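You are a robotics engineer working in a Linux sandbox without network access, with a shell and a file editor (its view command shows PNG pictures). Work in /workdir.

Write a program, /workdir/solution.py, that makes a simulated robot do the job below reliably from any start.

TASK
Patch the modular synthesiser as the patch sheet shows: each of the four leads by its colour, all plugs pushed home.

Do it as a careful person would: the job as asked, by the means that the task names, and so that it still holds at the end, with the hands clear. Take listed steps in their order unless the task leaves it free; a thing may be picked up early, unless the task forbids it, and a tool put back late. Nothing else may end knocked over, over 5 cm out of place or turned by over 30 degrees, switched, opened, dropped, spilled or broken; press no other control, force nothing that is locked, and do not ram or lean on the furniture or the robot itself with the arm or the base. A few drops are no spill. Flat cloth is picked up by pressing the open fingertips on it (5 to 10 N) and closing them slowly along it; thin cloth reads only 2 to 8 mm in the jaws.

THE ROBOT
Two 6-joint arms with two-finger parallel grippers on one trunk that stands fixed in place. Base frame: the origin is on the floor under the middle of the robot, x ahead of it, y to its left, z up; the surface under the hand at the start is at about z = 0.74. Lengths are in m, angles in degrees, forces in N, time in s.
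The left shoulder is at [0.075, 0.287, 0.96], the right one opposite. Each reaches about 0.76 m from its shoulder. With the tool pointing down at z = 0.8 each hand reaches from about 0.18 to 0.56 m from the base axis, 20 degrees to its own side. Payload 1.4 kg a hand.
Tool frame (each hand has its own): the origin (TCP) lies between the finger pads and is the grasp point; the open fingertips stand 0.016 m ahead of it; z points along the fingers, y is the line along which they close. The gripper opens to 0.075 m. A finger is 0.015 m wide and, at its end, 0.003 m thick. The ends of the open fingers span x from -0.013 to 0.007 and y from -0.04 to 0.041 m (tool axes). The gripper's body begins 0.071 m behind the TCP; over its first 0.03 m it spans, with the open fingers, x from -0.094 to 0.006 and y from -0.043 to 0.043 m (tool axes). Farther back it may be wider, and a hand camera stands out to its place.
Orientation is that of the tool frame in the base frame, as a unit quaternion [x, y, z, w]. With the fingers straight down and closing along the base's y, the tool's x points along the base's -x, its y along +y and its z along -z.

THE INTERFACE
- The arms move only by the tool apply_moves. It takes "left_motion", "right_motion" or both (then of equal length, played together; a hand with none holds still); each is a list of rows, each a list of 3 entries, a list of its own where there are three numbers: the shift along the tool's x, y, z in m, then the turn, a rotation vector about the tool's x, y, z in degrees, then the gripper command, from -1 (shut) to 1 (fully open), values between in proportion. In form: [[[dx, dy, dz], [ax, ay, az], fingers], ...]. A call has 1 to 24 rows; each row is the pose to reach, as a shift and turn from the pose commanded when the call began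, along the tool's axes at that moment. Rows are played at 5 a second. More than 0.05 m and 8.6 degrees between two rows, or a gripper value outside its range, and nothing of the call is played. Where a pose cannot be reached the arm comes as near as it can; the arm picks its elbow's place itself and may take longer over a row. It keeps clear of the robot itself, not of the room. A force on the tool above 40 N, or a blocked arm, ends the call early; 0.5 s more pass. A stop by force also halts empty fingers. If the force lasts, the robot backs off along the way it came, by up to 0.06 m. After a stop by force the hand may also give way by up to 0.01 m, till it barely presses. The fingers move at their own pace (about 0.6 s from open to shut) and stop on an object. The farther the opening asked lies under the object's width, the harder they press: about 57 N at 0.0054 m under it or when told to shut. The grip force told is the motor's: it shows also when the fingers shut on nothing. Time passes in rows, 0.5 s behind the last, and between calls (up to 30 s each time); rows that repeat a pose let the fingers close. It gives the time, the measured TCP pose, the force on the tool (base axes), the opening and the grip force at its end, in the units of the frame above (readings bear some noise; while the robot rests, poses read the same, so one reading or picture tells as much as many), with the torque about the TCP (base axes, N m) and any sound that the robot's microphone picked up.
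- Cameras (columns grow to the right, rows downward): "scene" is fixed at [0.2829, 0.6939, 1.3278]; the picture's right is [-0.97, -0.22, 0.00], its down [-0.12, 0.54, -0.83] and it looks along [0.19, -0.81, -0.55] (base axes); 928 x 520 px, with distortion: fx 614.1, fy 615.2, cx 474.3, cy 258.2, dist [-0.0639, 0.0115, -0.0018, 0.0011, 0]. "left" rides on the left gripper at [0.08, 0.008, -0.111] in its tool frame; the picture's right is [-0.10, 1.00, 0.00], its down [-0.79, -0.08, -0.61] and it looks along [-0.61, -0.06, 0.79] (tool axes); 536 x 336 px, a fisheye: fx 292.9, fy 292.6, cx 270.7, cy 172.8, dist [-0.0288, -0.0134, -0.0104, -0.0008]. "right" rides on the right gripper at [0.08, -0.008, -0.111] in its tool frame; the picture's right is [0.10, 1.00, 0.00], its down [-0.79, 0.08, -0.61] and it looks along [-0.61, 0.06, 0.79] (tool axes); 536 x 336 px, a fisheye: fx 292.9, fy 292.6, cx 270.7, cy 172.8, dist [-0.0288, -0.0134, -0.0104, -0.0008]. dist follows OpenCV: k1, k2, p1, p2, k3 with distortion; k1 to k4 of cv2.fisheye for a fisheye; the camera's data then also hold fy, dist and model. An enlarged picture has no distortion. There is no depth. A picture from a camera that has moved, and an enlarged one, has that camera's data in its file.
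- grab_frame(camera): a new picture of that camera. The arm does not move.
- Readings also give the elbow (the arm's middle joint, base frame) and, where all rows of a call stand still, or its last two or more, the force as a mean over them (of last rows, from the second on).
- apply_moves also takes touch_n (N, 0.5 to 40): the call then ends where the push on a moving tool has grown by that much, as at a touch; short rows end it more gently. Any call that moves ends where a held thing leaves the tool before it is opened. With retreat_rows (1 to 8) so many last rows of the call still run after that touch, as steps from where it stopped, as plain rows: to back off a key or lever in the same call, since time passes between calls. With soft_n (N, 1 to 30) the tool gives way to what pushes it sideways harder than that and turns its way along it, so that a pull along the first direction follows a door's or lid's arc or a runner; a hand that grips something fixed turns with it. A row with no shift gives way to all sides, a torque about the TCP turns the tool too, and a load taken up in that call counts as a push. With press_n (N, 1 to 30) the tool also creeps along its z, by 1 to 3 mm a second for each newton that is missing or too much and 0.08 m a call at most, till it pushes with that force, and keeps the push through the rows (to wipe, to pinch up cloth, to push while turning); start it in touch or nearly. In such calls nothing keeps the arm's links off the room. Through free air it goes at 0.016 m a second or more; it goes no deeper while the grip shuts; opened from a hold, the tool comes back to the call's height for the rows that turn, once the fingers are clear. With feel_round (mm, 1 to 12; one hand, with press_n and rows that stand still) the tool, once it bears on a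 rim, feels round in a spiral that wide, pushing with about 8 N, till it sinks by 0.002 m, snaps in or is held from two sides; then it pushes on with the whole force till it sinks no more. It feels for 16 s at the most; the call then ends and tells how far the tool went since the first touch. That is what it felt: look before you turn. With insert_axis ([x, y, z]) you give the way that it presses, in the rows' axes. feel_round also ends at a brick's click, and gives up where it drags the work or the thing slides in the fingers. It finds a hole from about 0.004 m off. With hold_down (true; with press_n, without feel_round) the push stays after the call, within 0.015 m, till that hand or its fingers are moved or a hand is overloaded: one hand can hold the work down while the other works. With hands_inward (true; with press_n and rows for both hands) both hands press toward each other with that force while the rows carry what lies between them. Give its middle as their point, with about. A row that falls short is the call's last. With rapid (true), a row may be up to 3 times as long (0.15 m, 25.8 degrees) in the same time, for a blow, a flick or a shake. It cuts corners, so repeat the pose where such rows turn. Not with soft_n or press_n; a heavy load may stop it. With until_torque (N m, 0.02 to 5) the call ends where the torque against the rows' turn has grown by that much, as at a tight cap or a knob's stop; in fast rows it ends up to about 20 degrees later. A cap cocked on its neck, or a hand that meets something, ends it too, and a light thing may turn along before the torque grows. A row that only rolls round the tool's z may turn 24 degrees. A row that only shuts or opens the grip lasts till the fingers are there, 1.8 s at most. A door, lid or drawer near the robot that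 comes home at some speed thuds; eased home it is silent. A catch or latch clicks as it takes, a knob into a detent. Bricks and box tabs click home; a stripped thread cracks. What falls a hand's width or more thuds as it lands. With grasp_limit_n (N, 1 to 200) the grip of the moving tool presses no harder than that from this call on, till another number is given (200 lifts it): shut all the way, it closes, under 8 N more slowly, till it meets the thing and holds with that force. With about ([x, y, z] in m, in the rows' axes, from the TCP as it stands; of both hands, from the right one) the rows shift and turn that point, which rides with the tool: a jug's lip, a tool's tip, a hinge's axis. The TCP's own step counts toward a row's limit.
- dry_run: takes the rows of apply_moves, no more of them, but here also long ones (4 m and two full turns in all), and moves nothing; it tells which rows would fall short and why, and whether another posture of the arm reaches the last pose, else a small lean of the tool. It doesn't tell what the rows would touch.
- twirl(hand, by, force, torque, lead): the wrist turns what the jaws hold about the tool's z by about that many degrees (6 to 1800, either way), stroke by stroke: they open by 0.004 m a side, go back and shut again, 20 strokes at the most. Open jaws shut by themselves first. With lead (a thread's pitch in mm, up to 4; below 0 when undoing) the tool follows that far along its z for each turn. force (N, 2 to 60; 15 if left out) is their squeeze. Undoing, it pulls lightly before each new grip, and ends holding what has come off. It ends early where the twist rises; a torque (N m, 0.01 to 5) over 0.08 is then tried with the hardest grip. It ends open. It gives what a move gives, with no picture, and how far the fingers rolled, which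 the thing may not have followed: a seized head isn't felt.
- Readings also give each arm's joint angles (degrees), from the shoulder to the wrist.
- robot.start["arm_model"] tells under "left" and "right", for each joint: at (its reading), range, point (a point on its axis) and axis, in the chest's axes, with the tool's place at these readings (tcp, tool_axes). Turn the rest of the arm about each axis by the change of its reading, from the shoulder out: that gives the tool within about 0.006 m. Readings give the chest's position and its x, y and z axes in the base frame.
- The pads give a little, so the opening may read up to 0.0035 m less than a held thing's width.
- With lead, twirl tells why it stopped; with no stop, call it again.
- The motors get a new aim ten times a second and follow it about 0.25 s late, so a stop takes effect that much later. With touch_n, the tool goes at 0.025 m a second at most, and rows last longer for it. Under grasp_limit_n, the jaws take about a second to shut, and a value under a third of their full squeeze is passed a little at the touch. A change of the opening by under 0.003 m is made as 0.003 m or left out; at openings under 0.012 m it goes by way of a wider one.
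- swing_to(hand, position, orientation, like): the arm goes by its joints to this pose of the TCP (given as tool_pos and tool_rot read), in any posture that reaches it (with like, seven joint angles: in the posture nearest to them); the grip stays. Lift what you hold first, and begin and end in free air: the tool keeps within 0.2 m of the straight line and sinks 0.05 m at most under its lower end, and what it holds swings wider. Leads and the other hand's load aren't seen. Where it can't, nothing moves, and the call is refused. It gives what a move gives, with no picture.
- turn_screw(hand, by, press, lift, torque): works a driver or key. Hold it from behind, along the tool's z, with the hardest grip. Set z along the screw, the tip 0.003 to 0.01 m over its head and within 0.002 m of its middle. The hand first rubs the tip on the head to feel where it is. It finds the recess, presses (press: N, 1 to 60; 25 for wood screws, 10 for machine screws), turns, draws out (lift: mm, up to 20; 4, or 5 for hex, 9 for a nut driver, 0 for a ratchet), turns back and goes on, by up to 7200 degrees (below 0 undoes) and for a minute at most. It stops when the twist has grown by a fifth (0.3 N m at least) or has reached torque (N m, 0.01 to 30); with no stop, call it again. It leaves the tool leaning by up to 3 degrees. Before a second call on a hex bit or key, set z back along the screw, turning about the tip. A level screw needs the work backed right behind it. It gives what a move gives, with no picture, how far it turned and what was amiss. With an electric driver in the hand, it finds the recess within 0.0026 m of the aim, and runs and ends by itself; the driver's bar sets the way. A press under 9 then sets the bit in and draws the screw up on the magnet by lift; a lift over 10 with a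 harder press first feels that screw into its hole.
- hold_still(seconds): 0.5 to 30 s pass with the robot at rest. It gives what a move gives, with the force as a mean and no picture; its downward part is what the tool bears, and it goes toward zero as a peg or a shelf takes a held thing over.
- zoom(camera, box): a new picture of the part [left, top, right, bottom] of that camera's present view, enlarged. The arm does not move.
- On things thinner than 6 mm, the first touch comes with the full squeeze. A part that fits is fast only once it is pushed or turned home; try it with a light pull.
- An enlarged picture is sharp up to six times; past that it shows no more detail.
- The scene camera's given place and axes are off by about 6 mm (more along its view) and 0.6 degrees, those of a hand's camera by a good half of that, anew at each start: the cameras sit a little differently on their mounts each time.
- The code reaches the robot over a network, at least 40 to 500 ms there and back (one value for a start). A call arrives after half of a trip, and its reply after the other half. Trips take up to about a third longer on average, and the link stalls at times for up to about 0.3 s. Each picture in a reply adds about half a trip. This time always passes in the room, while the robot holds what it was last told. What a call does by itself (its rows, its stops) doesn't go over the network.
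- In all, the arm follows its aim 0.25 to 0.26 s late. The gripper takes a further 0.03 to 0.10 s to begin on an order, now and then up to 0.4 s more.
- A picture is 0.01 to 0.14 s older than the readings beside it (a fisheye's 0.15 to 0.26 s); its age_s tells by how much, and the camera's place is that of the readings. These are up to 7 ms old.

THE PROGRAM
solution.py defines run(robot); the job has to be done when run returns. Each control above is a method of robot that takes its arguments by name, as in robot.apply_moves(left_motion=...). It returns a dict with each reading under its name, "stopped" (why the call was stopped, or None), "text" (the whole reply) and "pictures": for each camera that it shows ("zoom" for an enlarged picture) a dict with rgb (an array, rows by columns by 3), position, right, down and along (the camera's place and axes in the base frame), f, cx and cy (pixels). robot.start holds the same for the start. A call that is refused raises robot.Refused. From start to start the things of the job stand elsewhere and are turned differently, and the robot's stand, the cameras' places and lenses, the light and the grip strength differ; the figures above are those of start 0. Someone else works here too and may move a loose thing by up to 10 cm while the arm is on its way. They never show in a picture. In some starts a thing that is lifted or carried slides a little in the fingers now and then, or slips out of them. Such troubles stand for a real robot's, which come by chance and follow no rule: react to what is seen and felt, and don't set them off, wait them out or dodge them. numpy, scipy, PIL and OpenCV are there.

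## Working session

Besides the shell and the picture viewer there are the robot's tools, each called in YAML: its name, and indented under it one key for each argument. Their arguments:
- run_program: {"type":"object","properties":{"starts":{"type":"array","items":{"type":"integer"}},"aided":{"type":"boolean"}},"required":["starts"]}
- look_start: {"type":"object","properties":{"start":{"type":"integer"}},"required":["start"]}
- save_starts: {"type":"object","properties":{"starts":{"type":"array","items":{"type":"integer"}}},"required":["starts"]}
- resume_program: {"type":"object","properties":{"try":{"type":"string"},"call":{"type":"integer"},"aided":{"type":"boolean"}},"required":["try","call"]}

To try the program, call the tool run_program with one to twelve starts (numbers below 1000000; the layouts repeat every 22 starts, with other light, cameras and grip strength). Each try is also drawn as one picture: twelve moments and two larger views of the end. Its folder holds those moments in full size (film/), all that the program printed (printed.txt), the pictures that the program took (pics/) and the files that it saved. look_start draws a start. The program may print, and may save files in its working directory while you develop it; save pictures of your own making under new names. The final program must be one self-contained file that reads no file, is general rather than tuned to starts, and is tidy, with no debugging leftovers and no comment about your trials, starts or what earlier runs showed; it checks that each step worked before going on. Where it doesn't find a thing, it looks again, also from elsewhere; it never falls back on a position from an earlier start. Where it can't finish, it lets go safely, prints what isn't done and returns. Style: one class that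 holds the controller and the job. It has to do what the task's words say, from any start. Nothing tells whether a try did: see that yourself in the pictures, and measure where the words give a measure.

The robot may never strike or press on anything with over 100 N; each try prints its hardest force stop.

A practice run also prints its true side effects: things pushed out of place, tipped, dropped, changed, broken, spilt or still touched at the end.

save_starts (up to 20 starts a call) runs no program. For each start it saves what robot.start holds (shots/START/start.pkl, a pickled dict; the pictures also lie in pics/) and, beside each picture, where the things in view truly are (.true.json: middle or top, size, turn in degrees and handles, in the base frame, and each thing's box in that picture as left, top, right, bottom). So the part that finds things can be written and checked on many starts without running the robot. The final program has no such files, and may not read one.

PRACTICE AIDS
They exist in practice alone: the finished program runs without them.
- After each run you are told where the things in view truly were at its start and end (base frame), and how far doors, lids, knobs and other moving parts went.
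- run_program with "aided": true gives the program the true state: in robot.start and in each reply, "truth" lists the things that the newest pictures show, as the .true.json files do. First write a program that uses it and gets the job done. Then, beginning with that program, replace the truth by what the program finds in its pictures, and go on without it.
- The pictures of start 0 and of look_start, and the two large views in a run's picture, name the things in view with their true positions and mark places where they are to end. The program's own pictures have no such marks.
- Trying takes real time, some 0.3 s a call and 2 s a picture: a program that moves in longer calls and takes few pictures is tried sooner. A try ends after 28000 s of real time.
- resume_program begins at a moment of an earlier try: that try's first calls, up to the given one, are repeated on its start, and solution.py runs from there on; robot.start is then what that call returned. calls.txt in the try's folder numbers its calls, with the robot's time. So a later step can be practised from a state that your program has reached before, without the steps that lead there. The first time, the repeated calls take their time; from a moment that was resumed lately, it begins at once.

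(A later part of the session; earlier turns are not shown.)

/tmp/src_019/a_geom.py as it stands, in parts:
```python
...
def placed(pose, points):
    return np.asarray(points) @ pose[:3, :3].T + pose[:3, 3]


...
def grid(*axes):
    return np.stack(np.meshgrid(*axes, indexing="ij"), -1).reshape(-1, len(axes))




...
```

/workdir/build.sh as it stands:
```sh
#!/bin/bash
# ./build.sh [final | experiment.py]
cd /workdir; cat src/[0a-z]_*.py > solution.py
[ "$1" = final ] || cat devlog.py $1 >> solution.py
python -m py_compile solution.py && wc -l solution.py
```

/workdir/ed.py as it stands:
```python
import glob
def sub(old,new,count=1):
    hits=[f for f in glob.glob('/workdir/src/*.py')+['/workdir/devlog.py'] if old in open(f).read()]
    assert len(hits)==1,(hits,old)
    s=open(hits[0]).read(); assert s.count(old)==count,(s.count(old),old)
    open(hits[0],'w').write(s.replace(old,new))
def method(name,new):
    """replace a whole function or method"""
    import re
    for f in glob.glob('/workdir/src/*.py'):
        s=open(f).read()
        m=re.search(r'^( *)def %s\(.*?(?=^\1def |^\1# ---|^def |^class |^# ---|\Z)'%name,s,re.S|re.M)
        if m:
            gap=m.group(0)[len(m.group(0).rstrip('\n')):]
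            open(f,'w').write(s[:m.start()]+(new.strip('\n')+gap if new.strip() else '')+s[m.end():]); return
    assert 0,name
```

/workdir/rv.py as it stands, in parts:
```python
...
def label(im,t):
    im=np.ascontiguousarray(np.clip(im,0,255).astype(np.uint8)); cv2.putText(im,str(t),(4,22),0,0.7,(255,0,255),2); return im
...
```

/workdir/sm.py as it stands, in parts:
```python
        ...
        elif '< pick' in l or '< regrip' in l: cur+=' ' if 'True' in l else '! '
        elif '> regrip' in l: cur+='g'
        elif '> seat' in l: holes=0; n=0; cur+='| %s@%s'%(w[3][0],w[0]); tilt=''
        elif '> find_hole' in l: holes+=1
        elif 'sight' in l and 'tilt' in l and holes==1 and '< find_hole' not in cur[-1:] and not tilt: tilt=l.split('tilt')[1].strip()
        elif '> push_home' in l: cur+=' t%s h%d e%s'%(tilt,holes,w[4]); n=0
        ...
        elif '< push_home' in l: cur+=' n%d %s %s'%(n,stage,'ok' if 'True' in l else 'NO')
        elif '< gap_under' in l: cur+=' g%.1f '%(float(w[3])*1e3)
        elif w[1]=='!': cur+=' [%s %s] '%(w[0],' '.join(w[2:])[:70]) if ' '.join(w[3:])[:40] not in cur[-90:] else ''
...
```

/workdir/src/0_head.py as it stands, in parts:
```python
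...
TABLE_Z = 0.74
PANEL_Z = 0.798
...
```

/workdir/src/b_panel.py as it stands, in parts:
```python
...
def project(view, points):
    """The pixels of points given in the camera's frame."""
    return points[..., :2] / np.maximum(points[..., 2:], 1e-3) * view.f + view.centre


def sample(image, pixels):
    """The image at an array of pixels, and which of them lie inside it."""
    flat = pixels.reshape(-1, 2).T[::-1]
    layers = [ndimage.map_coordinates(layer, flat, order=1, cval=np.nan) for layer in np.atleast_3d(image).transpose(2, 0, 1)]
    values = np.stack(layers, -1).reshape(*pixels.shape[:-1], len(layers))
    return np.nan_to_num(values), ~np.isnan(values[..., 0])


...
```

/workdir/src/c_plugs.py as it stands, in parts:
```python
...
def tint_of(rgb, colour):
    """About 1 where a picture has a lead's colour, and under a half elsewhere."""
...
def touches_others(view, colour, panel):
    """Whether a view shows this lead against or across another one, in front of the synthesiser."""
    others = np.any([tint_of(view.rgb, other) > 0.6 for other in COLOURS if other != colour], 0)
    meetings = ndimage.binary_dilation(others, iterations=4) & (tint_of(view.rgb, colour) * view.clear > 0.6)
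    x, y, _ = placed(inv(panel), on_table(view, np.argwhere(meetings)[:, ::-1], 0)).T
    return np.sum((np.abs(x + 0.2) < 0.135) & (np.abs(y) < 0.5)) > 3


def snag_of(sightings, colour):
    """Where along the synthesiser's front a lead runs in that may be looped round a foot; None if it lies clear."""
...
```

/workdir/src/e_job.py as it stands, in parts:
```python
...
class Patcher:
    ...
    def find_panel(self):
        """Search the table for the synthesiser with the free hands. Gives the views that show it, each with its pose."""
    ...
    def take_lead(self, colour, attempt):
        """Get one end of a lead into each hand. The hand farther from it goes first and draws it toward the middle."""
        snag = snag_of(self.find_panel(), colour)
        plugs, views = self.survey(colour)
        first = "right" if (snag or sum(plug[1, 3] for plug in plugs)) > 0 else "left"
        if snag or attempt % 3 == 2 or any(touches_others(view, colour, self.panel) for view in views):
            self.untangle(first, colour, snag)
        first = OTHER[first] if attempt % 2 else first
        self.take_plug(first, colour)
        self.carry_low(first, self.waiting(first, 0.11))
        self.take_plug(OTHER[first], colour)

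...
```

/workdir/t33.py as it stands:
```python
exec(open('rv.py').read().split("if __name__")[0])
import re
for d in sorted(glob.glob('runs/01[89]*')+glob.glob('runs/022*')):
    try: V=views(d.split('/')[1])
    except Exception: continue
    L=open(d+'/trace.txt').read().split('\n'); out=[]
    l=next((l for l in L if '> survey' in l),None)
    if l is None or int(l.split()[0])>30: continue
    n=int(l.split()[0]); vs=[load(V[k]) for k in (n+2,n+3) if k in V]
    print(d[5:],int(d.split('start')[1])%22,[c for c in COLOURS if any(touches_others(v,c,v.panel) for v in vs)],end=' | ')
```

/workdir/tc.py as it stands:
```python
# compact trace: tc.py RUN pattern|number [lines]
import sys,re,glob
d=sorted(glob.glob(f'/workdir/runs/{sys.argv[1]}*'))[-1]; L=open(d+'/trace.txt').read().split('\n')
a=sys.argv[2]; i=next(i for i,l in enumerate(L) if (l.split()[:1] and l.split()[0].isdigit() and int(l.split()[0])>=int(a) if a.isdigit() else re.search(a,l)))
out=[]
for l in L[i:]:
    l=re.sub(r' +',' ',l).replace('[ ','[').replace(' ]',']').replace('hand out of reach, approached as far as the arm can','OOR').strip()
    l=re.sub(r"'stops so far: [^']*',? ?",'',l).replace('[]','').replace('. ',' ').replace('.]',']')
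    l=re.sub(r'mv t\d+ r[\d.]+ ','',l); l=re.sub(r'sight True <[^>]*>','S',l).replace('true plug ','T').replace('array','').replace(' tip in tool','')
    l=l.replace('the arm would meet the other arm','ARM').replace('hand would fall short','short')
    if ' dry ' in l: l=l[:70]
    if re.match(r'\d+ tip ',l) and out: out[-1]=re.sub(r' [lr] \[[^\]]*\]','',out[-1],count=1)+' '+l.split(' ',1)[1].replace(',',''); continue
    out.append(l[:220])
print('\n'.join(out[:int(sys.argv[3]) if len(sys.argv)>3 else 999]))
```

```bash
cd /workdir && cat > /tmp/p.py <<'E'
from ed import *
method('snag_of','''
def entries_of(sightings, colour):
    """Where along the synthesiser's front a lead runs in under it, from the middle outward."""
    places = np.arange(-0.1455, 0.146, 0.001)
    line = grid([-0.07], places, [TABLE_Z + 0.002 - PANEL_Z])
    tints = [sample(tint_of(view.rgb, colour) * view.clear, project(view, placed(pose, line)))[0][:, 0] for view, pose in sightings]
    stretches, count = ndimage.label(ndimage.binary_dilation(np.max(tints, 0) > 0.5, iterations=2))
    return sorted((places[stretches == index + 1].mean() for index in range(count)), key=abs)
''')
sub("iterations=4) &","iterations=7) &")
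sub('''        snag = snag_of(self.find_panel(), colour)
''','''        entries = entries_of(self.find_panel(), colour)
        snag = entries[0] if entries else None
        by_foot = entries and (len(entries) != 2 or abs(entries[1]) > 0.122)
''')
sub("if snag or attempt % 3 == 2","if by_foot or attempt % 3 == 2")
E
PYTHONPATH=. python /tmp/p.py && ./build.sh && python t33.py; python - <<'E'
s=open('/workdir/sm.py').read()
s=s.replace("        elif '> regrip'","        elif '> untangle' in l: cur+='U%s '%('s' if 'None' not in l else '')\n        elif w[1]=='lean' and w[2]=='False': cur+=' LEAN!@%s '%w[0]\n        elif '> regrip'")
s=s.replace("' g%.1f '%(float(w[3])*1e3)","' g%.1f '%(float(w[3])*1e3) if w[3]!='None' else ' gNone '")
s=s.replace("elif '< gap_under' in l: cur+=","elif '> let_go' in l: cur+=' .'\n        elif '< gap_under' in l: cur+=")
s=s.replace("elif 'sight' in l and 'tilt' in l and holes==1","elif 'sight' in l and 'true plug' in l and holes==1")
open('/workdir/sm.py','w').write(s)
E
```

```text
1502 solution.py
018_start0 0 [] | 018_start15 15 [] | 018_start5 5 [] | 018_start9 9 [] | 019_start101 13 ['red', 'green'] | 019_start102 14 ['red', 'green'] | 019_start104 16 [] | 019_start105 17 [] | 019_start106 18 ['red', 'green'] | 019_start107 19 ['red', 'blue'] | 019_start108 20 [] | 019_start109 21 [] | 022_start101 13 ['red', 'green'] | 022_start102 14 ['red', 'green'] | 022_start105 17 [] | 022_start106 18 ['red', 'green'] | 022_start108 20 [] | 022_start109 21 [] | 022_start111 1 [] | 022_start117 7 ['red', 'blue', 'yellow'] | 
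```

run_program:
  starts: [111,112,114,117,118,101,102,106,107,108]
  aided: true

```text
start 111: the program ran to its end; ended at 157 s after 104 calls; force stops 0; side effects: ms red lead a is still touched; ms red lead b is still touched; ms red lead is still touched; picture: runs/024_start111/film.png
truly, at the start (base frame, m): red synthesiser lead middle [0.458, 0.053, 0.743]; red patch plug middle [0.364, 0.055, 0.745], turned -78.0 degrees; red patch plug middle [0.374, 0.012, 0.745], turned -78.0 degrees; yellow synthesiser lead middle [0.352, -0.289, 0.743]; yellow patch plug middle [0.286, -0.221, 0.745], turned -122.0 degrees; yellow patch plug middle [0.263, -0.259, 0.745], turned -122.0 degrees; green synthesiser lead middle [0.399, 0.166, 0.743]; green patch plug middle [0.311, 0.199, 0.745], turned -97.0 degrees; green patch plug middle [0.306, 0.155, 0.745], turned -97.0 degrees; blue synthesiser lead middle [0.432, -0.147, 0.743]; blue patch plug middle [0.339, -0.134, 0.745], turned -85.0 degrees; blue patch plug middle [0.343, -0.178, 0.745], turned -85.0 degrees; amplifier knob middle [0.567, -0.176, 0.805], turned to 0.0 degrees (shut -135.0, open 135.0); envelope knob middle [0.56, -0.117, 0.805], turned to 0.0 degrees (shut -135.0, open 135.0); oscillator knob middle [0.54, 0.062, 0.805], turned to 0.0 degrees (shut -135.0, open 135.0); filter knob middle [0.547, 0.003, 0.805], turned to 0.0 degrees (shut -135.0, open 135.0)
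truly, at the end (base frame, m): red synthesiser lead middle [0.344, -0.041, 0.763]; red patch plug middle [0.309, 0.041, 0.764], turned 102.0 degrees; red patch plug middle [0.306, -0.059, 0.765], turned -115.0 degrees; yellow synthesiser lead middle [0.352, -0.289, 0.743]; yellow patch plug middle [0.286, -0.221, 0.745], turned -122.0 degrees; yellow patch plug middle [0.263, -0.259, 0.745], turned -122.0 degrees; green synthesiser lead middle [0.401, 0.173, 0.743]; green patch plug middle [0.311, 0.199, 0.745], turned -94.0 degrees; green patch plug middle [0.309, 0.156, 0.745], turned -93.0 degrees; blue synthesiser lead middle [0.432, -0.147, 0.743]; blue patch plug middle [0.339, -0.134, 0.745], turned -85.0 degrees; blue patch plug middle [0.343, -0.178, 0.745], turned -85.0 degrees; oscillator knob middle [0.524, 0.053, 0.805], turned to 0.0 degrees (shut -135.0, open 135.0); modular synthesiser middle [0.53, -0.068, 0.77], turned -77.0 degrees; filter knob middle [0.537, -0.005, 0.805], turned to 0.0 degrees (shut -135.0, open 135.0); wave knob middle [0.551, -0.063, 0.805], turned to 0.0 degrees (shut -135.0, open 135.0)
truly, parts that move: amplifier knob turns from -135 (shut) to 135 (open) degrees: 0 at the start, 0 to 0 on the way, 0 at the end; envelope knob turns from -135 (shut) to 135 (open) degrees: 0 at the start, 0 to 0 on the way, 0 at the end; oscillator knob turns from -135 (shut) to 135 (open) degrees: 0 at the start, 0 to 0 on the way, 0 at the end; filter knob turns from -135 (shut) to 135 (open) degrees: 0 at the start, 0 to 0 on the way, 0 at the end; wave knob turns from -135 (shut) to 135 (open) degrees: 0 at the start, 0 to 0 on the way, 0 at the end
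The red lead: the left hand did not get where it was sent.
FAILED RuntimeError('the left hand did not get where it was sent')
calls 104 real 310

start 112: the program ran to its end; ended at 907 s after 692 calls; force stops 0; side effects: ms green lead b is still touched; picture: runs/024_start112/film.png
truly, at the start (base frame, m): red synthesiser lead middle [0.389, 0.161, 0.744]; red patch plug middle [0.31, 0.114, 0.746], turned -45.0 degrees; red patch plug middle [0.329, 0.09, 0.745], turned -54.0 degrees; yellow synthesiser lead middle [0.39, -0.243, 0.743]; yellow patch plug middle [0.302, -0.276, 0.745], turned -56.0 degrees; yellow patch plug middle [0.327, -0.313, 0.745], turned -56.0 degrees; green synthesiser lead middle [0.368, 0.192, 0.744]; green patch plug middle [0.287, 0.238, 0.745], turned -105.0 degrees; green patch plug middle [0.274, 0.2, 0.745], turned -108.0 degrees; blue synthesiser lead middle [0.351, 0.058, 0.743]; blue patch plug middle [0.257, 0.055, 0.745], turned -75.0 degrees; blue patch plug middle [0.268, 0.013, 0.745], turned -75.0 degrees; amplifier knob middle [0.554, -0.142, 0.805], turned to -0.0 degrees (shut -135.0, open 135.0); envelope knob middle [0.553, -0.082, 0.805], turned to -0.0 degrees (shut -135.0, open 135.0); wave knob middle [0.553, -0.022, 0.805], turned to -0.0 degrees (shut -135.0, open 135.0); modular synthesiser middle [0.531, -0.022, 0.77], turned -90.0 degrees
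truly, at the end (base frame, m): red synthesiser lead middle [0.527, 0.08, 0.898]; red patch plug middle [0.518, 0.113, 0.808], turned -132.0 degrees; red patch plug middle [0.519, 0.053, 0.808], turned -47.0 degrees; yellow synthesiser lead middle [0.506, 0.017, 0.899]; yellow patch plug middle [0.486, 0.038, 0.808], turned -108.0 degrees; yellow patch plug middle [0.519, -0.007, 0.808], turned -87.0 degrees; green synthesiser lead middle [0.381, -0.141, 0.779]; green patch plug middle [0.317, -0.089, 0.752], turned 31.0 degrees; green patch plug middle [0.295, -0.127, 0.782], turned 86.0 degrees; blue synthesiser lead middle [0.531, -0.052, 0.889]; blue patch plug middle [0.519, 0.023, 0.808], turned -92.0 degrees; blue patch plug middle [0.52, -0.127, 0.808], turned -47.0 degrees; modular synthesiser middle [0.531, -0.022, 0.77], turned -90.0 degrees; envelope knob middle [0.553, -0.082, 0.805], turned to 0.0 degrees (shut -135.0, open 135.0); wave knob middle [0.553, -0.022, 0.805], turned to 0.0 degrees (shut -135.0, open 135.0); amplifier knob middle [0.554, -0.142, 0.805], turned to 0.0 degrees (shut -135.0, open 135.0)
truly, parts that move: amplifier knob turns from -135 (shut) to 135 (open) degrees: -0 at the start, -0 to -0 on the way, 0 at the end; envelope knob turns from -135 (shut) to 135 (open) degrees: -0 at the start, -0 to -0 on the way, 0 at the end; wave knob turns from -135 (shut) to 135 (open) degrees: -0 at the start, -0 to -0 on the way, 0 at the end; oscillator knob turns from -135 (shut) to 135 (open) degrees: -0 at the start, -0.1 to -0 on the way, -0.1 at the end; filter knob turns from -135 (shut) to 135 (open) degrees: -0 at the start, -0 to -0 on the way, 0 at the end
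The blue lead: a blue plug does not sit right in the fingers.
The green lead: the left hand did not get where it was sent.
FAILED RuntimeError('the left hand did not get where it was sent')
calls 692 real 1827

start 114: the program ran to its end; ended at 837 s after 644 calls; force stops 0; side effects: none; picture: runs/024_start114/film.png
truly, at the start (base frame, m): red synthesiser lead middle [0.514, 0.122, 0.743]; red patch plug middle [0.42, 0.126, 0.745], turned -79.0 degrees; red patch plug middle [0.429, 0.077, 0.746], turned -75.0 degrees; yellow synthesiser lead middle [0.396, -0.158, 0.743]; yellow patch plug middle [0.302, -0.146, 0.745], turned -84.0 degrees; yellow patch plug middle [0.307, -0.189, 0.745], turned -84.0 degrees; green synthesiser lead middle [0.413, 0.222, 0.743]; green patch plug middle [0.321, 0.242, 0.745], turned -88.0 degrees; green patch plug middle [0.323, 0.198, 0.745], turned -88.0 degrees; blue synthesiser lead middle [0.453, 0.074, 0.743]; blue patch plug middle [0.359, 0.082, 0.745], turned -82.0 degrees; blue patch plug middle [0.365, 0.039, 0.745], turned -82.0 degrees; oscillator knob middle [0.576, 0.189, 0.805], turned to 0.0 degrees (shut -135.0, open 135.0); filter knob middle [0.579, 0.129, 0.805], turned to 0.0 degrees (shut -135.0, open 135.0); wave knob middle [0.581, 0.069, 0.805], turned to 0.0 degrees (shut -135.0, open 135.0); modular synthesiser middle [0.559, 0.068, 0.77], turned -88.0 degrees
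truly, at the end (base frame, m): red synthesiser lead middle [0.521, 0.148, 0.837]; red patch plug middle [0.542, 0.202, 0.808], turned 94.0 degrees; red patch plug middle [0.545, 0.143, 0.808], turned -108.0 degrees; yellow synthesiser lead middle [0.528, 0.104, 0.899]; yellow patch plug middle [0.512, 0.126, 0.808], turned -116.0 degrees; yellow patch plug middle [0.547, 0.083, 0.808], turned -85.0 degrees; green synthesiser lead middle [0.537, -0.03, 0.899]; green patch plug middle [0.55, -0.007, 0.808], turned -90.0 degrees; green patch plug middle [0.519, -0.054, 0.808], turned -61.0 degrees; blue synthesiser lead middle [0.554, 0.033, 0.892]; blue patch plug middle [0.546, 0.112, 0.808], turned -87.0 degrees; blue patch plug middle [0.552, -0.037, 0.808], turned -126.0 degrees; amplifier knob middle [0.586, -0.051, 0.805], turned to 0.0 degrees (shut -135.0, open 135.0); envelope knob middle [0.584, 0.009, 0.805], turned to 0.0 degrees (shut -135.0, open 135.0); wave knob middle [0.581, 0.069, 0.805], turned to 0.0 degrees (shut -135.0, open 135.0); modular synthesiser middle [0.559, 0.068, 0.77], turned -88.0 degrees
truly, parts that move: oscillator knob turns from -135 (shut) to 135 (open) degrees: 0 at the start, 0 to 0 on the way, 0 at the end; filter knob turns from -135 (shut) to 135 (open) degrees: 0 at the start, 0 to 0 on the way, 0 at the end; wave knob turns from -135 (shut) to 135 (open) degrees: 0 at the start, 0 to 0 on the way, 0 at the end; amplifier knob turns from -135 (shut) to 135 (open) degrees: 0 at the start, 0 to 0 on the way, 0 at the end; envelope knob turns from -135 (shut) to 135 (open) degrees: 0 at the start, 0 to 0 on the way, 0 at the end
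calls 644 real 1676

start 117: the program ran to its end; ended at 106 s after 85 calls; force stops 0; side effects: ms red lead a is still touched; ms red lead b does not stay where it was left; picture: runs/024_start117/film.png
truly, at the start (base frame, m): red synthesiser lead middle [0.381, 0.129, 0.743]; red patch plug middle [0.32, 0.199, 0.745], turned -126.0 degrees; red patch plug middle [0.293, 0.165, 0.745], turned -126.0 degrees; yellow synthesiser lead middle [0.453, -0.031, 0.743]; yellow patch plug middle [0.357, -0.047, 0.745], turned -62.0 degrees; yellow patch plug middle [0.405, -0.124, 0.745], turned -44.0 degrees; green synthesiser lead middle [0.484, 0.203, 0.743]; green patch plug middle [0.419, 0.27, 0.745], turned -122.0 degrees; green patch plug middle [0.396, 0.233, 0.745], turned -122.0 degrees; blue synthesiser lead middle [0.469, 0.007, 0.744]; blue patch plug middle [0.412, 0.076, 0.745], turned -125.0 degrees; blue patch plug middle [0.378, 0.046, 0.746], turned -123.0 degrees; oscillator knob middle [0.583, 0.19, 0.805], turned to 0.0 degrees (shut -135.0, open 135.0); filter knob middle [0.582, 0.13, 0.805], turned to 0.0 degrees (shut -135.0, open 135.0); wave knob middle [0.582, 0.07, 0.805], turned to 0.0 degrees (shut -135.0, open 135.0); modular synthesiser middle [0.559, 0.07, 0.771], turned -91.0 degrees
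truly, at the end (base frame, m): red synthesiser lead middle [0.399, -0.143, 0.834]; red patch plug middle [0.312, -0.129, 0.836], turned -94.0 degrees; red patch plug middle [0.344, -0.114, 0.794], turned -138.0 degrees; yellow synthesiser lead middle [0.457, -0.034, 0.743]; yellow patch plug middle [0.357, -0.047, 0.745], turned -61.0 degrees; yellow patch plug middle [0.445, -0.15, 0.745], turned -13.0 degrees; green synthesiser lead middle [0.484, 0.203, 0.743]; green patch plug middle [0.419, 0.27, 0.745], turned -122.0 degrees; green patch plug middle [0.396, 0.233, 0.745], turned -122.0 degrees; blue synthesiser lead middle [0.469, 0.007, 0.744]; blue patch plug middle [0.412, 0.075, 0.745], turned -124.0 degrees; blue patch plug middle [0.378, 0.047, 0.746], turned -123.0 degrees; amplifier knob middle [0.58, -0.05, 0.805], turned to 0.0 degrees (shut -135.0, open 135.0); envelope knob middle [0.581, 0.01, 0.805], turned to 0.0 degrees (shut -135.0, open 135.0); modular synthesiser middle [0.559, 0.07, 0.771], turned -91.0 degrees; wave knob middle [0.582, 0.07, 0.805], turned to 0.0 degrees (shut -135.0, open 135.0)
truly, parts that move: oscillator knob turns from -135 (shut) to 135 (open) degrees: 0 at the start, 0 to 0 on the way, 0 at the end; filter knob turns from -135 (shut) to 135 (open) degrees: 0 at the start, 0 to 0 on the way, 0 at the end; wave knob turns from -135 (shut) to 135 (open) degrees: 0 at the start, 0 to 0 on the way, 0 at the end; amplifier knob turns from -135 (shut) to 135 (open) degrees: 0 at the start, 0 to 0 on the way, 0 at the end; envelope knob turns from -135 (shut) to 135 (open) degrees: 0 at the start, 0 to 0 on the way, 0 at the end
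The red lead: the left hand did not get where it was sent.
FAILED RuntimeError('the left hand did not get where it was sent')
calls 85 real 202

start 118: the program ran to its end; ended at 794 s after 559 calls; force stops 0; side effects: none; picture: runs/024_start118/film.png
truly, at the start (base frame, m): red synthesiser lead middle [0.392, 0.062, 0.743]; red patch plug middle [0.304, 0.028, 0.745], turned -55.0 degrees; red patch plug middle [0.329, -0.008, 0.745], turned -55.0 degrees; yellow synthesiser lead middle [0.498, -0.1, 0.743]; yellow patch plug middle [0.406, -0.08, 0.746], turned -88.0 degrees; yellow patch plug middle [0.407, -0.125, 0.745], turned -88.0 degrees; green synthesiser lead middle [0.384, 0.24, 0.743]; green patch plug middle [0.29, 0.25, 0.745], turned -83.0 degrees; green patch plug middle [0.296, 0.207, 0.745], turned -83.0 degrees; blue synthesiser lead middle [0.415, -0.089, 0.747]; blue patch plug middle [0.328, -0.082, 0.745], turned -89.0 degrees; blue patch plug middle [0.329, -0.126, 0.745], turned -89.0 degrees; oscillator knob middle [0.586, 0.106, 0.805], turned to 0.0 degrees (shut -135.0, open 135.0); filter knob middle [0.58, 0.046, 0.805], turned to 0.0 degrees (shut -135.0, open 135.0); wave knob middle [0.574, -0.013, 0.805], turned to 0.0 degrees (shut -135.0, open 135.0); modular synthesiser middle [0.552, -0.011, 0.77], turned -96.0 degrees
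truly, at the end (base frame, m): red synthesiser lead middle [0.554, 0.092, 0.899]; red patch plug middle [0.553, 0.124, 0.808], turned -87.0 degrees; red patch plug middle [0.547, 0.065, 0.808], turned -74.0 degrees; yellow synthesiser lead middle [0.528, 0.03, 0.899]; yellow patch plug middle [0.513, 0.053, 0.808], turned -99.0 degrees; yellow patch plug middle [0.541, 0.005, 0.808], turned -93.0 degrees; green synthesiser lead middle [0.518, -0.107, 0.899]; green patch plug middle [0.532, -0.085, 0.808], turned -104.0 degrees; green patch plug middle [0.495, -0.126, 0.808], turned -71.0 degrees; blue synthesiser lead middle [0.555, -0.042, 0.886]; blue patch plug middle [0.544, 0.035, 0.808], turned -100.0 degrees; blue patch plug middle [0.53, -0.114, 0.808], turned -94.0 degrees; amplifier knob middle [0.562, -0.133, 0.805], turned to 0.0 degrees (shut -135.0, open 135.0); envelope knob middle [0.568, -0.073, 0.805], turned to 0.0 degrees (shut -135.0, open 135.0); wave knob middle [0.574, -0.013, 0.805], turned to 0.0 degrees (shut -135.0, open 135.0); modular synthesiser middle [0.552, -0.011, 0.77], turned -96.0 degrees
truly, parts that move: oscillator knob turns from -135 (shut) to 135 (open) degrees: 0 at the start, 0 to 0 on the way, 0 at the end; filter knob turns from -135 (shut) to 135 (open) degrees: 0 at the start, 0 to 0 on the way, 0 at the end; wave knob turns from -135 (shut) to 135 (open) degrees: 0 at the start, 0 to 0 on the way, 0 at the end; amplifier knob turns from -135 (shut) to 135 (open) degrees: 0 at the start, 0 to 0 on the way, 0 at the end; envelope knob turns from -135 (shut) to 135 (open) degrees: 0 at the start, 0 to 0 on the way, 0 at the end
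calls 559 real 1419

start 101: the program ran to its end; ended at 832 s after 650 calls; force stops 1, the hardest at 40 N; side effects: none; picture: runs/024_start101/film.png
truly, at the start (base frame, m): red synthesiser lead middle [0.456, 0.112, 0.743]; red patch plug middle [0.366, 0.14, 0.745], turned -94.0 degrees; red patch plug middle [0.363, 0.096, 0.745], turned -94.0 degrees; yellow synthesiser lead middle [0.514, -0.3, 0.743]; yellow patch plug middle [0.42, -0.3, 0.745], turned -77.0 degrees; yellow patch plug middle [0.43, -0.342, 0.745], turned -77.0 degrees; green synthesiser lead middle [0.484, 0.191, 0.742]; green patch plug middle [0.428, 0.235, 0.745], turned -104.0 degrees; green patch plug middle [0.417, 0.192, 0.745], turned -104.0 degrees; blue synthesiser lead middle [0.463, -0.117, 0.743]; blue patch plug middle [0.372, -0.096, 0.745], turned -90.0 degrees; blue patch plug middle [0.372, -0.14, 0.745], turned -90.0 degrees; filter knob middle [0.571, 0.097, 0.805], turned to 0.0 degrees (shut -135.0, open 135.0); oscillator knob middle [0.571, 0.157, 0.805], turned to 0.0 degrees (shut -135.0, open 135.0); wave knob middle [0.571, 0.037, 0.805], turned to 0.0 degrees (shut -135.0, open 135.0); modular synthesiser middle [0.549, 0.037, 0.77], turned -90.0 degrees
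truly, at the end (base frame, m): red synthesiser lead middle [0.528, 0.164, 0.876]; red patch plug middle [0.545, 0.188, 0.808], turned 32.0 degrees; red patch plug middle [0.53, 0.13, 0.808], turned -61.0 degrees; yellow synthesiser lead middle [0.508, 0.099, 0.899]; yellow patch plug middle [0.494, 0.124, 0.808], turned -115.0 degrees; yellow patch plug middle [0.515, 0.072, 0.808], turned -102.0 degrees; green synthesiser lead middle [0.438, -0.027, 0.859]; green patch plug middle [0.448, -0.05, 0.808], turned 158.0 degrees; green patch plug middle [0.492, -0.015, 0.808], turned -147.0 degrees; blue synthesiser lead middle [0.525, 0.011, 0.834]; blue patch plug middle [0.522, 0.101, 0.808], turned 171.0 degrees; blue patch plug middle [0.484, -0.044, 0.808], turned -23.0 degrees; amplifier knob middle [0.513, -0.067, 0.805], turned to -0.0 degrees (shut -135.0, open 135.0); envelope knob middle [0.529, -0.009, 0.805], turned to -0.0 degrees (shut -135.0, open 135.0); wave knob middle [0.544, 0.049, 0.805], turned to -0.0 degrees (shut -135.0, open 135.0); modular synthesiser middle [0.522, 0.055, 0.77], turned -105.0 degrees
truly, parts that move: filter knob turns from -135 (shut) to 135 (open) degrees: 0 at the start, 0 to 0 on the way, -0 at the end; oscillator knob turns from -135 (shut) to 135 (open) degrees: 0 at the start, 0 to 0 on the way, -0 at the end; wave knob turns from -135 (shut) to 135 (open) degrees: 0 at the start, 0 to 0 on the way, -0 at the end; amplifier knob turns from -135 (shut) to 135 (open) degrees: 0 at the start, 0 to 0 on the way, -0 at the end; envelope knob turns from -135 (shut) to 135 (open) degrees: 0 at the start, 0 to 0 on the way, -0 at the end
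calls 650 real 1886

start 102: the program ran to its end; ended at 818 s after 714 calls; force stops 0; side effects: none; picture: runs/024_start102/film.png
truly, at the start (base frame, m): red synthesiser lead middle [0.482, 0.02, 0.742]; red patch plug middle [0.398, 0.062, 0.745], turned -103.0 degrees; red patch plug middle [0.388, 0.019, 0.745], turned -103.0 degrees; yellow synthesiser lead middle [0.377, -0.285, 0.743]; yellow patch plug middle [0.29, -0.251, 0.745], turned -98.0 degrees; yellow patch plug middle [0.283, -0.294, 0.745], turned -98.0 degrees; green synthesiser lead middle [0.388, 0.121, 0.743]; green patch plug middle [0.331, 0.196, 0.745], turned -129.0 degrees; green patch plug middle [0.304, 0.162, 0.745], turned -129.0 degrees; blue synthesiser lead middle [0.422, -0.144, 0.743]; blue patch plug middle [0.328, -0.138, 0.745], turned -80.0 degrees; blue patch plug middle [0.336, -0.182, 0.745], turned -80.0 degrees; amplifier knob middle [0.54, -0.192, 0.805], turned to -0.0 degrees (shut -135.0, open 135.0); envelope knob middle [0.541, -0.132, 0.805], turned to -0.0 degrees (shut -135.0, open 135.0); oscillator knob middle [0.546, 0.047, 0.805], turned to -0.0 degrees (shut -135.0, open 135.0); wave knob middle [0.543, -0.073, 0.805], turned to -0.0 degrees (shut -135.0, open 135.0)
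truly, at the end (base frame, m): red synthesiser lead middle [0.499, 0.026, 0.881]; red patch plug middle [0.512, 0.063, 0.808], turned -8.0 degrees; red patch plug middle [0.511, 0.003, 0.808], turned -87.0 degrees; yellow synthesiser lead middle [0.493, -0.035, 0.899]; yellow patch plug middle [0.477, -0.011, 0.808], turned -115.0 degrees; yellow patch plug middle [0.509, -0.057, 0.808], turned -77.0 degrees; green synthesiser lead middle [0.491, -0.17, 0.899]; green patch plug middle [0.507, -0.147, 0.808], turned -96.0 degrees; green patch plug middle [0.473, -0.191, 0.808], turned -75.0 degrees; blue synthesiser lead middle [0.506, -0.102, 0.893]; blue patch plug middle [0.51, -0.027, 0.808], turned -104.0 degrees; blue patch plug middle [0.506, -0.177, 0.808], turned -95.0 degrees; amplifier knob middle [0.54, -0.192, 0.805], turned to 0.0 degrees (shut -135.0, open 135.0); envelope knob middle [0.541, -0.133, 0.805], turned to 0.0 degrees (shut -135.0, open 135.0); modular synthesiser middle [0.521, -0.072, 0.77], turned -91.0 degrees; wave knob middle [0.543, -0.073, 0.805], turned to 0.0 degrees (shut -135.0, open 135.0)
truly, parts that move: amplifier knob turns from -135 (shut) to 135 (open) degrees: -0 at the start, -0 to -0 on the way, 0 at the end; envelope knob turns from -135 (shut) to 135 (open) degrees: -0 at the start, -0 to -0 on the way, 0 at the end; oscillator knob turns from -135 (shut) to 135 (open) degrees: -0 at the start, -0 to -0 on the way, -0 at the end; wave knob turns from -135 (shut) to 135 (open) degrees: -0 at the start, -0 to -0 on the way, 0 at the end; filter knob turns from -135 (shut) to 135 (open) degrees: -0 at the start, -0 to -0 on the way, 0 at the end
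calls 714 real 1772

start 106: the program ran to its end; ended at 75 s after 56 calls; force stops 0; side effects: ms red lead b is still touched; picture: runs/024_start106/film.png
truly, at the start (base frame, m): red synthesiser lead middle [0.47, 0.147, 0.742]; red patch plug middle [0.381, 0.118, 0.745], turned -59.0 degrees; red patch plug middle [0.404, 0.079, 0.746], turned -57.0 degrees; yellow synthesiser lead middle [0.347, -0.202, 0.743]; yellow patch plug middle [0.255, -0.18, 0.745], turned -90.0 degrees; yellow patch plug middle [0.255, -0.224, 0.745], turned -90.0 degrees; green synthesiser lead middle [0.448, 0.204, 0.745]; green patch plug middle [0.391, 0.278, 0.745], turned -127.0 degrees; green patch plug middle [0.357, 0.235, 0.745], turned -122.0 degrees; blue synthesiser lead middle [0.429, -0.127, 0.743]; blue patch plug middle [0.354, -0.072, 0.745], turned -113.0 degrees; blue patch plug middle [0.337, -0.112, 0.745], turned -113.0 degrees; oscillator knob middle [0.54, 0.113, 0.805], turned to -0.0 degrees (shut -135.0, open 135.0); filter knob middle [0.54, 0.053, 0.805], turned to -0.0 degrees (shut -135.0, open 135.0); amplifier knob middle [0.543, -0.127, 0.805], turned to -0.0 degrees (shut -135.0, open 135.0); envelope knob middle [0.542, -0.067, 0.805], turned to -0.0 degrees (shut -135.0, open 135.0)
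truly, at the end (base frame, m): red synthesiser lead middle [0.352, -0.044, 0.767]; red patch plug middle [0.308, 0.022, 0.748], turned -98.0 degrees; red patch plug middle [0.305, -0.104, 0.846], turned -84.0 degrees; yellow synthesiser lead middle [0.347, -0.202, 0.743]; yellow patch plug middle [0.255, -0.18, 0.745], turned -90.0 degrees; yellow patch plug middle [0.255, -0.224, 0.745], turned -90.0 degrees; green synthesiser lead middle [0.464, 0.219, 0.743]; green patch plug middle [0.391, 0.279, 0.745], turned -117.0 degrees; green patch plug middle [0.371, 0.238, 0.745], turned -113.0 degrees; blue synthesiser lead middle [0.432, -0.135, 0.743]; blue patch plug middle [0.36, -0.076, 0.745], turned -115.0 degrees; blue patch plug middle [0.34, -0.114, 0.745], turned -115.0 degrees; modular synthesiser middle [0.512, -0.02, 0.77], turned -77.0 degrees; envelope knob middle [0.547, -0.074, 0.805], turned to 0.0 degrees (shut -135.0, open 135.0); wave knob middle [0.534, -0.015, 0.805], turned to 0.0 degrees (shut -135.0, open 135.0); filter knob middle [0.521, 0.043, 0.805], turned to 0.0 degrees (shut -135.0, open 135.0)
truly, parts that move: oscillator knob turns from -135 (shut) to 135 (open) degrees: -0 at the start, -0 to -0 on the way, 0 at the end; filter knob turns from -135 (shut) to 135 (open) degrees: -0 at the start, -0 to -0 on the way, 0 at the end; amplifier knob turns from -135 (shut) to 135 (open) degrees: -0 at the start, -0 to -0 on the way, 0 at the end; envelope knob turns from -135 (shut) to 135 (open) degrees: -0 at the start, -0 to -0 on the way, 0 at the end; wave knob turns from -135 (shut) to 135 (open) degrees: -0 at the start, -0 to -0 on the way, 0 at the end
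The red lead: the right hand did not get where it was sent.
FAILED RuntimeError('the right hand did not get where it was sent')
calls 56 real 145

start 107: the program ran to its end; ended at 301 s after 268 calls; force stops 0; side effects: ms red lead a is still touched; picture: runs/024_start107/film.png
truly, at the start (base frame, m): red synthesiser lead middle [0.428, -0.061, 0.743]; red patch plug middle [0.335, -0.074, 0.745], turned -69.0 degrees; red patch plug middle [0.351, -0.115, 0.746], turned -69.0 degrees; yellow synthesiser lead middle [0.337, -0.23, 0.743]; yellow patch plug middle [0.249, -0.262, 0.745], turned -56.0 degrees; yellow patch plug middle [0.273, -0.299, 0.745], turned -57.0 degrees; green synthesiser lead middle [0.339, 0.062, 0.743]; green patch plug middle [0.279, 0.135, 0.745], turned -126.0 degrees; green patch plug middle [0.253, 0.099, 0.745], turned -126.0 degrees; blue synthesiser lead middle [0.338, -0.133, 0.743]; blue patch plug middle [0.245, -0.135, 0.745], turned -75.0 degrees; blue patch plug middle [0.256, -0.178, 0.745], turned -75.0 degrees; amplifier knob middle [0.539, -0.243, 0.805], turned to -0.0 degrees (shut -135.0, open 135.0); envelope knob middle [0.542, -0.183, 0.805], turned to -0.0 degrees (shut -135.0, open 135.0); oscillator knob middle [0.551, -0.003, 0.805], turned to -0.0 degrees (shut -135.0, open 135.0); wave knob middle [0.545, -0.123, 0.805], turned to -0.0 degrees (shut -135.0, open 135.0)
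truly, at the end (base frame, m): red synthesiser lead middle [0.477, 0.004, 0.908]; red patch plug middle [0.394, 0.039, 0.864], turned -50.0 degrees; red patch plug middle [0.515, -0.046, 0.808], turned -3.0 degrees; yellow synthesiser lead middle [0.337, -0.23, 0.743]; yellow patch plug middle [0.249, -0.262, 0.745], turned -56.0 degrees; yellow patch plug middle [0.273, -0.299, 0.745], turned -57.0 degrees; green synthesiser lead middle [0.341, 0.062, 0.743]; green patch plug middle [0.283, 0.133, 0.745], turned -124.0 degrees; green patch plug middle [0.253, 0.099, 0.745], turned -126.0 degrees; blue synthesiser lead middle [0.34, -0.133, 0.743]; blue patch plug middle [0.247, -0.131, 0.745], turned -76.0 degrees; blue patch plug middle [0.256, -0.178, 0.745], turned -75.0 degrees; modular synthesiser middle [0.523, -0.122, 0.77], turned -93.0 degrees; wave knob middle [0.545, -0.123, 0.805], turned to 0.0 degrees (shut -135.0, open 135.0); filter knob middle [0.548, -0.063, 0.805], turned to 0.0 degrees (shut -135.0, open 135.0); oscillator knob middle [0.551, -0.003, 0.805], turned to -0.2 degrees (shut -135.0, open 135.0)
truly, parts that move: amplifier knob turns from -135 (shut) to 135 (open) degrees: -0 at the start, -0 to -0 on the way, -0 at the end; envelope knob turns from -135 (shut) to 135 (open) degrees: -0 at the start, -0 to -0 on the way, -0 at the end; oscillator knob turns from -135 (shut) to 135 (open) degrees: -0 at the start, -0.2 to -0 on the way, -0.2 at the end; wave knob turns from -135 (shut) to 135 (open) degrees: -0 at the start, -0 to -0 on the way, 0 at the end; filter knob turns from -135 (shut) to 135 (open) degrees: -0 at the start, -0 to -0 on the way, 0 at the end
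The red lead: a red plug does not go into its jack.
FAILED RuntimeError('a red plug does not go into its jack')
calls 268 real 639

start 108: the program ran to its end; ended at 661 s after 667 calls; force stops 0; side effects: none; picture: runs/024_start108/film.png
truly, at the start (base frame, m): red synthesiser lead middle [0.336, 0.17, 0.743]; red patch plug middle [0.244, 0.192, 0.745], turned -90.0 degrees; red patch plug middle [0.244, 0.148, 0.745], turned -90.0 degrees; yellow synthesiser lead middle [0.418, -0.188, 0.743]; yellow patch plug middle [0.338, -0.138, 0.745], turned -109.0 degrees; yellow patch plug middle [0.324, -0.18, 0.745], turned -109.0 degrees; green synthesiser lead middle [0.398, 0.282, 0.743]; green patch plug middle [0.305, 0.273, 0.745], turned -71.0 degrees; green patch plug middle [0.319, 0.232, 0.745], turned -71.0 degrees; blue synthesiser lead middle [0.338, 0.036, 0.743]; blue patch plug middle [0.247, 0.056, 0.745], turned -89.0 degrees; blue patch plug middle [0.248, 0.012, 0.745], turned -89.0 degrees; amplifier knob middle [0.54, -0.052, 0.805], turned to -0.0 degrees (shut -135.0, open 135.0); oscillator knob middle [0.539, 0.188, 0.805], turned to -0.0 degrees (shut -135.0, open 135.0); envelope knob middle [0.54, 0.008, 0.805], turned to -0.0 degrees (shut -135.0, open 135.0); filter knob middle [0.539, 0.128, 0.805], turned to -0.0 degrees (shut -135.0, open 135.0)
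truly, at the end (base frame, m): red synthesiser lead middle [0.507, 0.172, 0.899]; red patch plug middle [0.505, 0.203, 0.808], turned -81.0 degrees; red patch plug middle [0.505, 0.143, 0.808], turned -87.0 degrees; yellow synthesiser lead middle [0.489, 0.105, 0.899]; yellow patch plug middle [0.472, 0.128, 0.808], turned -119.0 degrees; yellow patch plug middle [0.505, 0.083, 0.808], turned -87.0 degrees; green synthesiser lead middle [0.492, -0.03, 0.899]; green patch plug middle [0.506, -0.007, 0.808], turned -92.0 degrees; green patch plug middle [0.473, -0.052, 0.808], turned -68.0 degrees; blue synthesiser lead middle [0.512, 0.038, 0.893]; blue patch plug middle [0.505, 0.113, 0.808], turned -91.0 degrees; blue patch plug middle [0.506, -0.037, 0.808], turned -45.0 degrees; amplifier knob middle [0.54, -0.052, 0.805], turned to -0.0 degrees (shut -135.0, open 135.0); envelope knob middle [0.54, 0.008, 0.805], turned to -0.0 degrees (shut -135.0, open 135.0); wave knob middle [0.539, 0.068, 0.805], turned to -0.0 degrees (shut -135.0, open 135.0); modular synthesiser middle [0.517, 0.068, 0.77], turned -90.0 degrees
truly, parts that move: amplifier knob turns from -135 (shut) to 135 (open) degrees: -0 at the start, -0 to -0 on the way, -0 at the end; oscillator knob turns from -135 (shut) to 135 (open) degrees: -0 at the start, -0 to 0.1 on the way, 0.1 at the end; envelope knob turns from -135 (shut) to 135 (open) degrees: -0 at the start, -0 to -0 on the way, -0 at the end; filter knob turns from -135 (shut) to 135 (open) degrees: -0 at the start, -0 to -0 on the way, -0 at the end; wave knob turns from -135 (shut) to 135 (open) degrees: -0 at the start, -0 to -0 on the way, -0 at the end
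calls 667 real 1275
```

```bash
cd /workdir && python sm.py 024 | sed 's/RuntimeError//g; s/did not get where it was sent/NOT THERE/g' | cut -c1-300
```

```text
024_start101
 R@20 Us rC rC  STOP@70 g lC g  LEAN!@105 | r@108 t0 h1 e0 n2 16/0 ok . g-0.1 | l@135 t1 h1 e0 n1 12/0 ok . g0.1 
 B@162 Us lC lP rC g | l@242 t1 h2 e0 n3 19/0.0 ok . g0.0 | r@293 t0 h1 e0 n2 16/0 ok . g-0.1 
 Y@319 rC lP rC g | r@395 t1 h1 e0 n3 19/0.0 ok . g-0.1 | l@421 t0 h1 e0 n2 16/0 ok . g0.1 
 G@455 Us lC rC g lC g | l@543 t1 h1 e0 n8 19/-2.0 ok . g0.0 | r@570 t0 h3 e0 n2 16/0 ok . g-0.0 
024_start102
 R@20 Us rC rC g lC g | r@115 t1 h1 e0 n11 22/0.0 ok . g0.0 | l@147 t1 h5 e0 n7 19/0.0 ok . g-0.0 
 B@260 lC g! lP rC g! rC g | l@384 t1 h1 e0 n2 16/0 ok . g-0.1 | r@405 t0 h1 e0 n14 22/3.5 ok . g-0.1 
 Y@447 rC lP rC g | r@522 t0 h1 e0 n2 16/0 ok . g-0.2 | l@547 t1 h1 e0 n12 22/3.5 ok . g0.4 
 G@589 lC rP lC g | l@664 t3 h1 e0 n2 16/0 ok . g-0.1 | r@685 t0 h1 e0 n3 19/0.0 ok . g0.0 
024_start106
 R@20 Us rC  [51 lay_out ('the right hand NOT THERE')] 
024_start107
 R@20 Us rC rC g lC g | r@105 t0 h1 e0 n2 16/0 ok . g-0.0 | l@130 [268 seat ('a red plug does not go into its jack')] 
024_start108
 R@20 rC g lC g | r@108 t0 h1 e0 n1 12/0 ok . g-0.0 | l@128 t1 h3 e0 n7 19/0.0 ok . g-0.1 
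 B@223 rC g lC g! lC g | r@325 t0 h1 e0 n2 16/0 ok . g-0.0 | l@348 t0 h1 e0 n8 19/-2.0 ok . g-0.1 
 Y@388 lC g rC g | r@451 t0 h1 e0 n3 19/0.0 ok . g-0.2 | l@475 t1 h1 e0 n8 19/-2.0 ok . g0.2 
 G@507 lC rP lC g! lC g | l@614 t0 h1 e0 n1 12/0 ok . g-0.1 | r@636 t0 h1 e0 n7 19/0.0 ok . g0.3 
024_start111
 R@20 Us rC rC g lC  [100 set_down ('the left hand NOT THERE')] 
024_start112
 R@20 U rC rP lC g | r@94 t1 h1 e0 n4 19/2.0 ok . g0.0 | l@117 t2 h5 e0 n2 16/0 ok . g-0.0 
 B@244 U rC rP lC g! lC g  LEAN!@346  LEAN!@349  [349 gauge ('a blue plug does not sit right in the fingers')] 
 B@355 U rC lC g rP | l@429 t1 h1 e0 n2 16/0 ok . g-0.1 | r@460 t1 h1 e0 n2 16/0 ok . g-0.3 
 Y@482 rC lC g rC g | r@568 t0 h1 e0 n7 19/0.0 ok . g-0.2 | l@600 t0 h1 e0 n2 16/0 ok . g0.2 
 G@632 lC rC g lC [690 pick ('the left hand NOT THERE')] 
024_start114
 R@20 Us rC rP lC g | r@98 t1 h1 e0 n6 19/2.0 ok . g0.1 | l@123 t0 h1 e0 n2 16/0 ok . g0.0 
 B@149 Us rC rP lC g! lC g | r@257 t1 h1 e0 n2 16/0 ok . g-0.1 | l@290 t1 h1 e0 n2 16/0 ok . g0.1 
 Y@312 lC g rC g | r@375 t1 h1 e0 STOP@409  n15 22/0.0 NO t1 h2 e0 n14 22/3.5 ok . g-0.2 | l@451 t1 h1 e0 n3 19/0.0 ok . g2.0 
 G@480 lC rP lC g | l@555 t0 h1 e0 n14 22/3.5 ok . g-0.0 | r@590 t3 h2 e0 n2 16/0 ok . g0.1 
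024_start117
 R@20 U lC rC g lC [83 pick ('the left hand NOT THERE')] 
024_start118
 R@20 rC g lC g | r@77 t0 h1 e0 n2 16/0 ok . g-0.1 | l@110 t3 h3 e0 n14 22/3.5 ok . g-0.0 
 B@188 U lC lP rC g | l@265 t1 h1 e0 n11 22/0.0 ok . g-0.1 | r@297 t0 h1 e0 n2 16/0 ok . g-0.0 
 Y@321 lC g rC g | r@384 t0 h1 e0 n2 16/0 ok . g-0.2 | l@411 t1 h1 e0 n1 12/0 ok . g0.0 
 G@432 lC rP lC g | l@507 t1 h1 e0 n3 19/0.0 ok . g-0.2 | r@531 t0 h1 e0 n2 16/0 ok . g-0.0 
```

```bash
cd /workdir && python tc.py 024_start107 130 42 | cut -c1-150 | grep -v dry; python tc.py 024_start112 117 32 | cut -c1-150 | grep -v dry | grep " S "
```

```text
130 3 r [419.7 -107.8 880.8] [18.8 58.4 2.7] F[1.8 0.4 0.5] w49.8 g0
130 > seat left red [-12 135 0]
130 > approach left [-12 135 0]
131 12 r [303.5 -249 970.7] [-2.8 -5.3 -0.9] F[-1.2 0.6 -0.1] w74.8 g0
132 5 l [470.8 24.2 867.4] [-31.5 64.3 4] F[-0.8 0.8 0.1] w8.7 g60
133 S pitch -2.2 tip [-68.7 151.2 41.2] T[478 22 857] tilt 2
133 > find_hole left red [-12 135 0] [0,0,0]
133 > aim left red [-12 135 0]
134 6 l [524.6 3.9 838.5] [-28.1 63.5 -4.9] F[-1.4 0.3 0.5] w8.7 g60
135 inspect True [27.5 -0 26.6] axis 25.2 0.2
136 sight False <[529.6 -131.1 792.7] h-7> pitch 0.0 tip [-13.2 135.5 13.8] T[530 -1 827] tilt 2
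137 3 l [524.4 4 832.8] [-28.5 64.1 -4.8] F[-0.5 0 1.1] w8.7 g60
138 sight False <[529.6 -131.1 792.7] h-7> pitch -0.6 tip [-12.8 135.6 8.3] T[530 0 822] tilt 2
139 2 l [524.3 3.8 832.5] [-28.3 64.5 -5] F[-0.4 -0.4 2.2] w8.7 g60
140 sight False <[529.6 -131.1 792.7] h-7> pitch -0.9 tip [-12.7 135.3 8.1] T[530 0 822] tilt 2
141 2 l [523.9 3.8 832.3] [-28.1 64.8 -5.2] F[-0.2 -0.9 1.2] w8.7 g60
142 sight False <[529.6 -131.1 792.7] h-7> pitch -1.2 tip [-12.9 135.1 8] T[530 0 822] tilt 2
143 2 l [524.1 4.1 832.1] [-27.5 64.7 -5.9] F[-0.9 0.5 1.7] w8.7 g60
144 sight False <[529.6 -131.1 792.7] h-7> pitch -1.0 tip [-12.9 135.3 7.8] T[530 0 822] tilt 3
145 2 l [523.8 3.5 831.6] [-27.5 64.5 -6.1] F[-1.2 1.5 4] w8.7 g60
146 sight False <[529.6 -131.1 792.7] h-7> pitch -0.7 tip [-13.3 134.7 7.2] T[530 0 822] tilt 3
146 < aim [909.7 -415.2 -0]
147 8 l [526.9 0.3 830.9] [-27.7 64.1 -5.9] F[-1.9 1.5 6.8] w8.7 g60
148 sight False <[529.6 -131.1 792.7] h-7> pitch -0.4 tip [-9.9 132 6.5] T[534 -3 822] tilt 3
149 5 l [530.5 -1.6 830.9] [-27.8 64 -5.7] F[-3.4 1.7 6.8] w8.7 g60
150 sight False <[529.6 -131.1 792.7] h-7> pitch -0.4 tip [-6.1 130.7 6.5] T[538 -5 822] tilt 3
151 5 l [532.3 -3.1 830.6] [-27.9 63.8 -5.7] F[-6.9 3.9 9.3] w8.7 g60
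152 sight False <[529.6 -131.1 792.7] h-7> pitch -0.1 tip [-4.2 129.4 6.2] T[540 -6 822] tilt 3
153 5 l [533.2 -4 830.5] [-28 63.1 -5.6] F[-8 3.9 9.9] w8.7 g60
154 sight False <[529.6 -131.1 792.7] h-7> pitch 0.5 tip [-3.5 128.8 5.9] T[540 -7 822] tilt 3
154 < find_hole False
155 14 l [531.1 -2.2 850] [-28.2 62.1 -5.2] F[-0.3 -0.3 -0.5] w8.7 g60
156 5 l [458.8 14.1 855] [-28.5 62.8 -5] F[1.3 -0.5 -0.5] w8.7 g60
156 > gauge red
157 10 l [390.5 38.7 877.8] [-27.5 49.3 1.2] F[0.2 0.5 -0.7] w8.7 g60 r [388.4 -102.8 875.6] [21.6 47.7 1.3] F[0.7 0.3 1] w74.8 g0
158 lean True [27.1 -0 25.8] axis 24.4 0.2 tilt 16.3 16
158 > approach left [-12 135 0]
159 10 r [301.9 -270.2 970.2] [-2.5 -5.4 -0.5] F[-0.5 0.5 -0.4] w74.8 g0
160 6 l [485.5 9.2 855.4] [-27.9 63.9 -5.1] F[-1.3 0.5 0] w8.7 g61
161 S pitch 1.0 tip [-56 137.8 29] T[491 4 845] tilt 3
161 > find_hole left red [-12 135 0] [-0.0030,0,0]
161 > aim left red [-15 135 0]
120 S pitch -2.5 tip [-65.6 147.5 37.9] T[478 119 855] tilt 1
```

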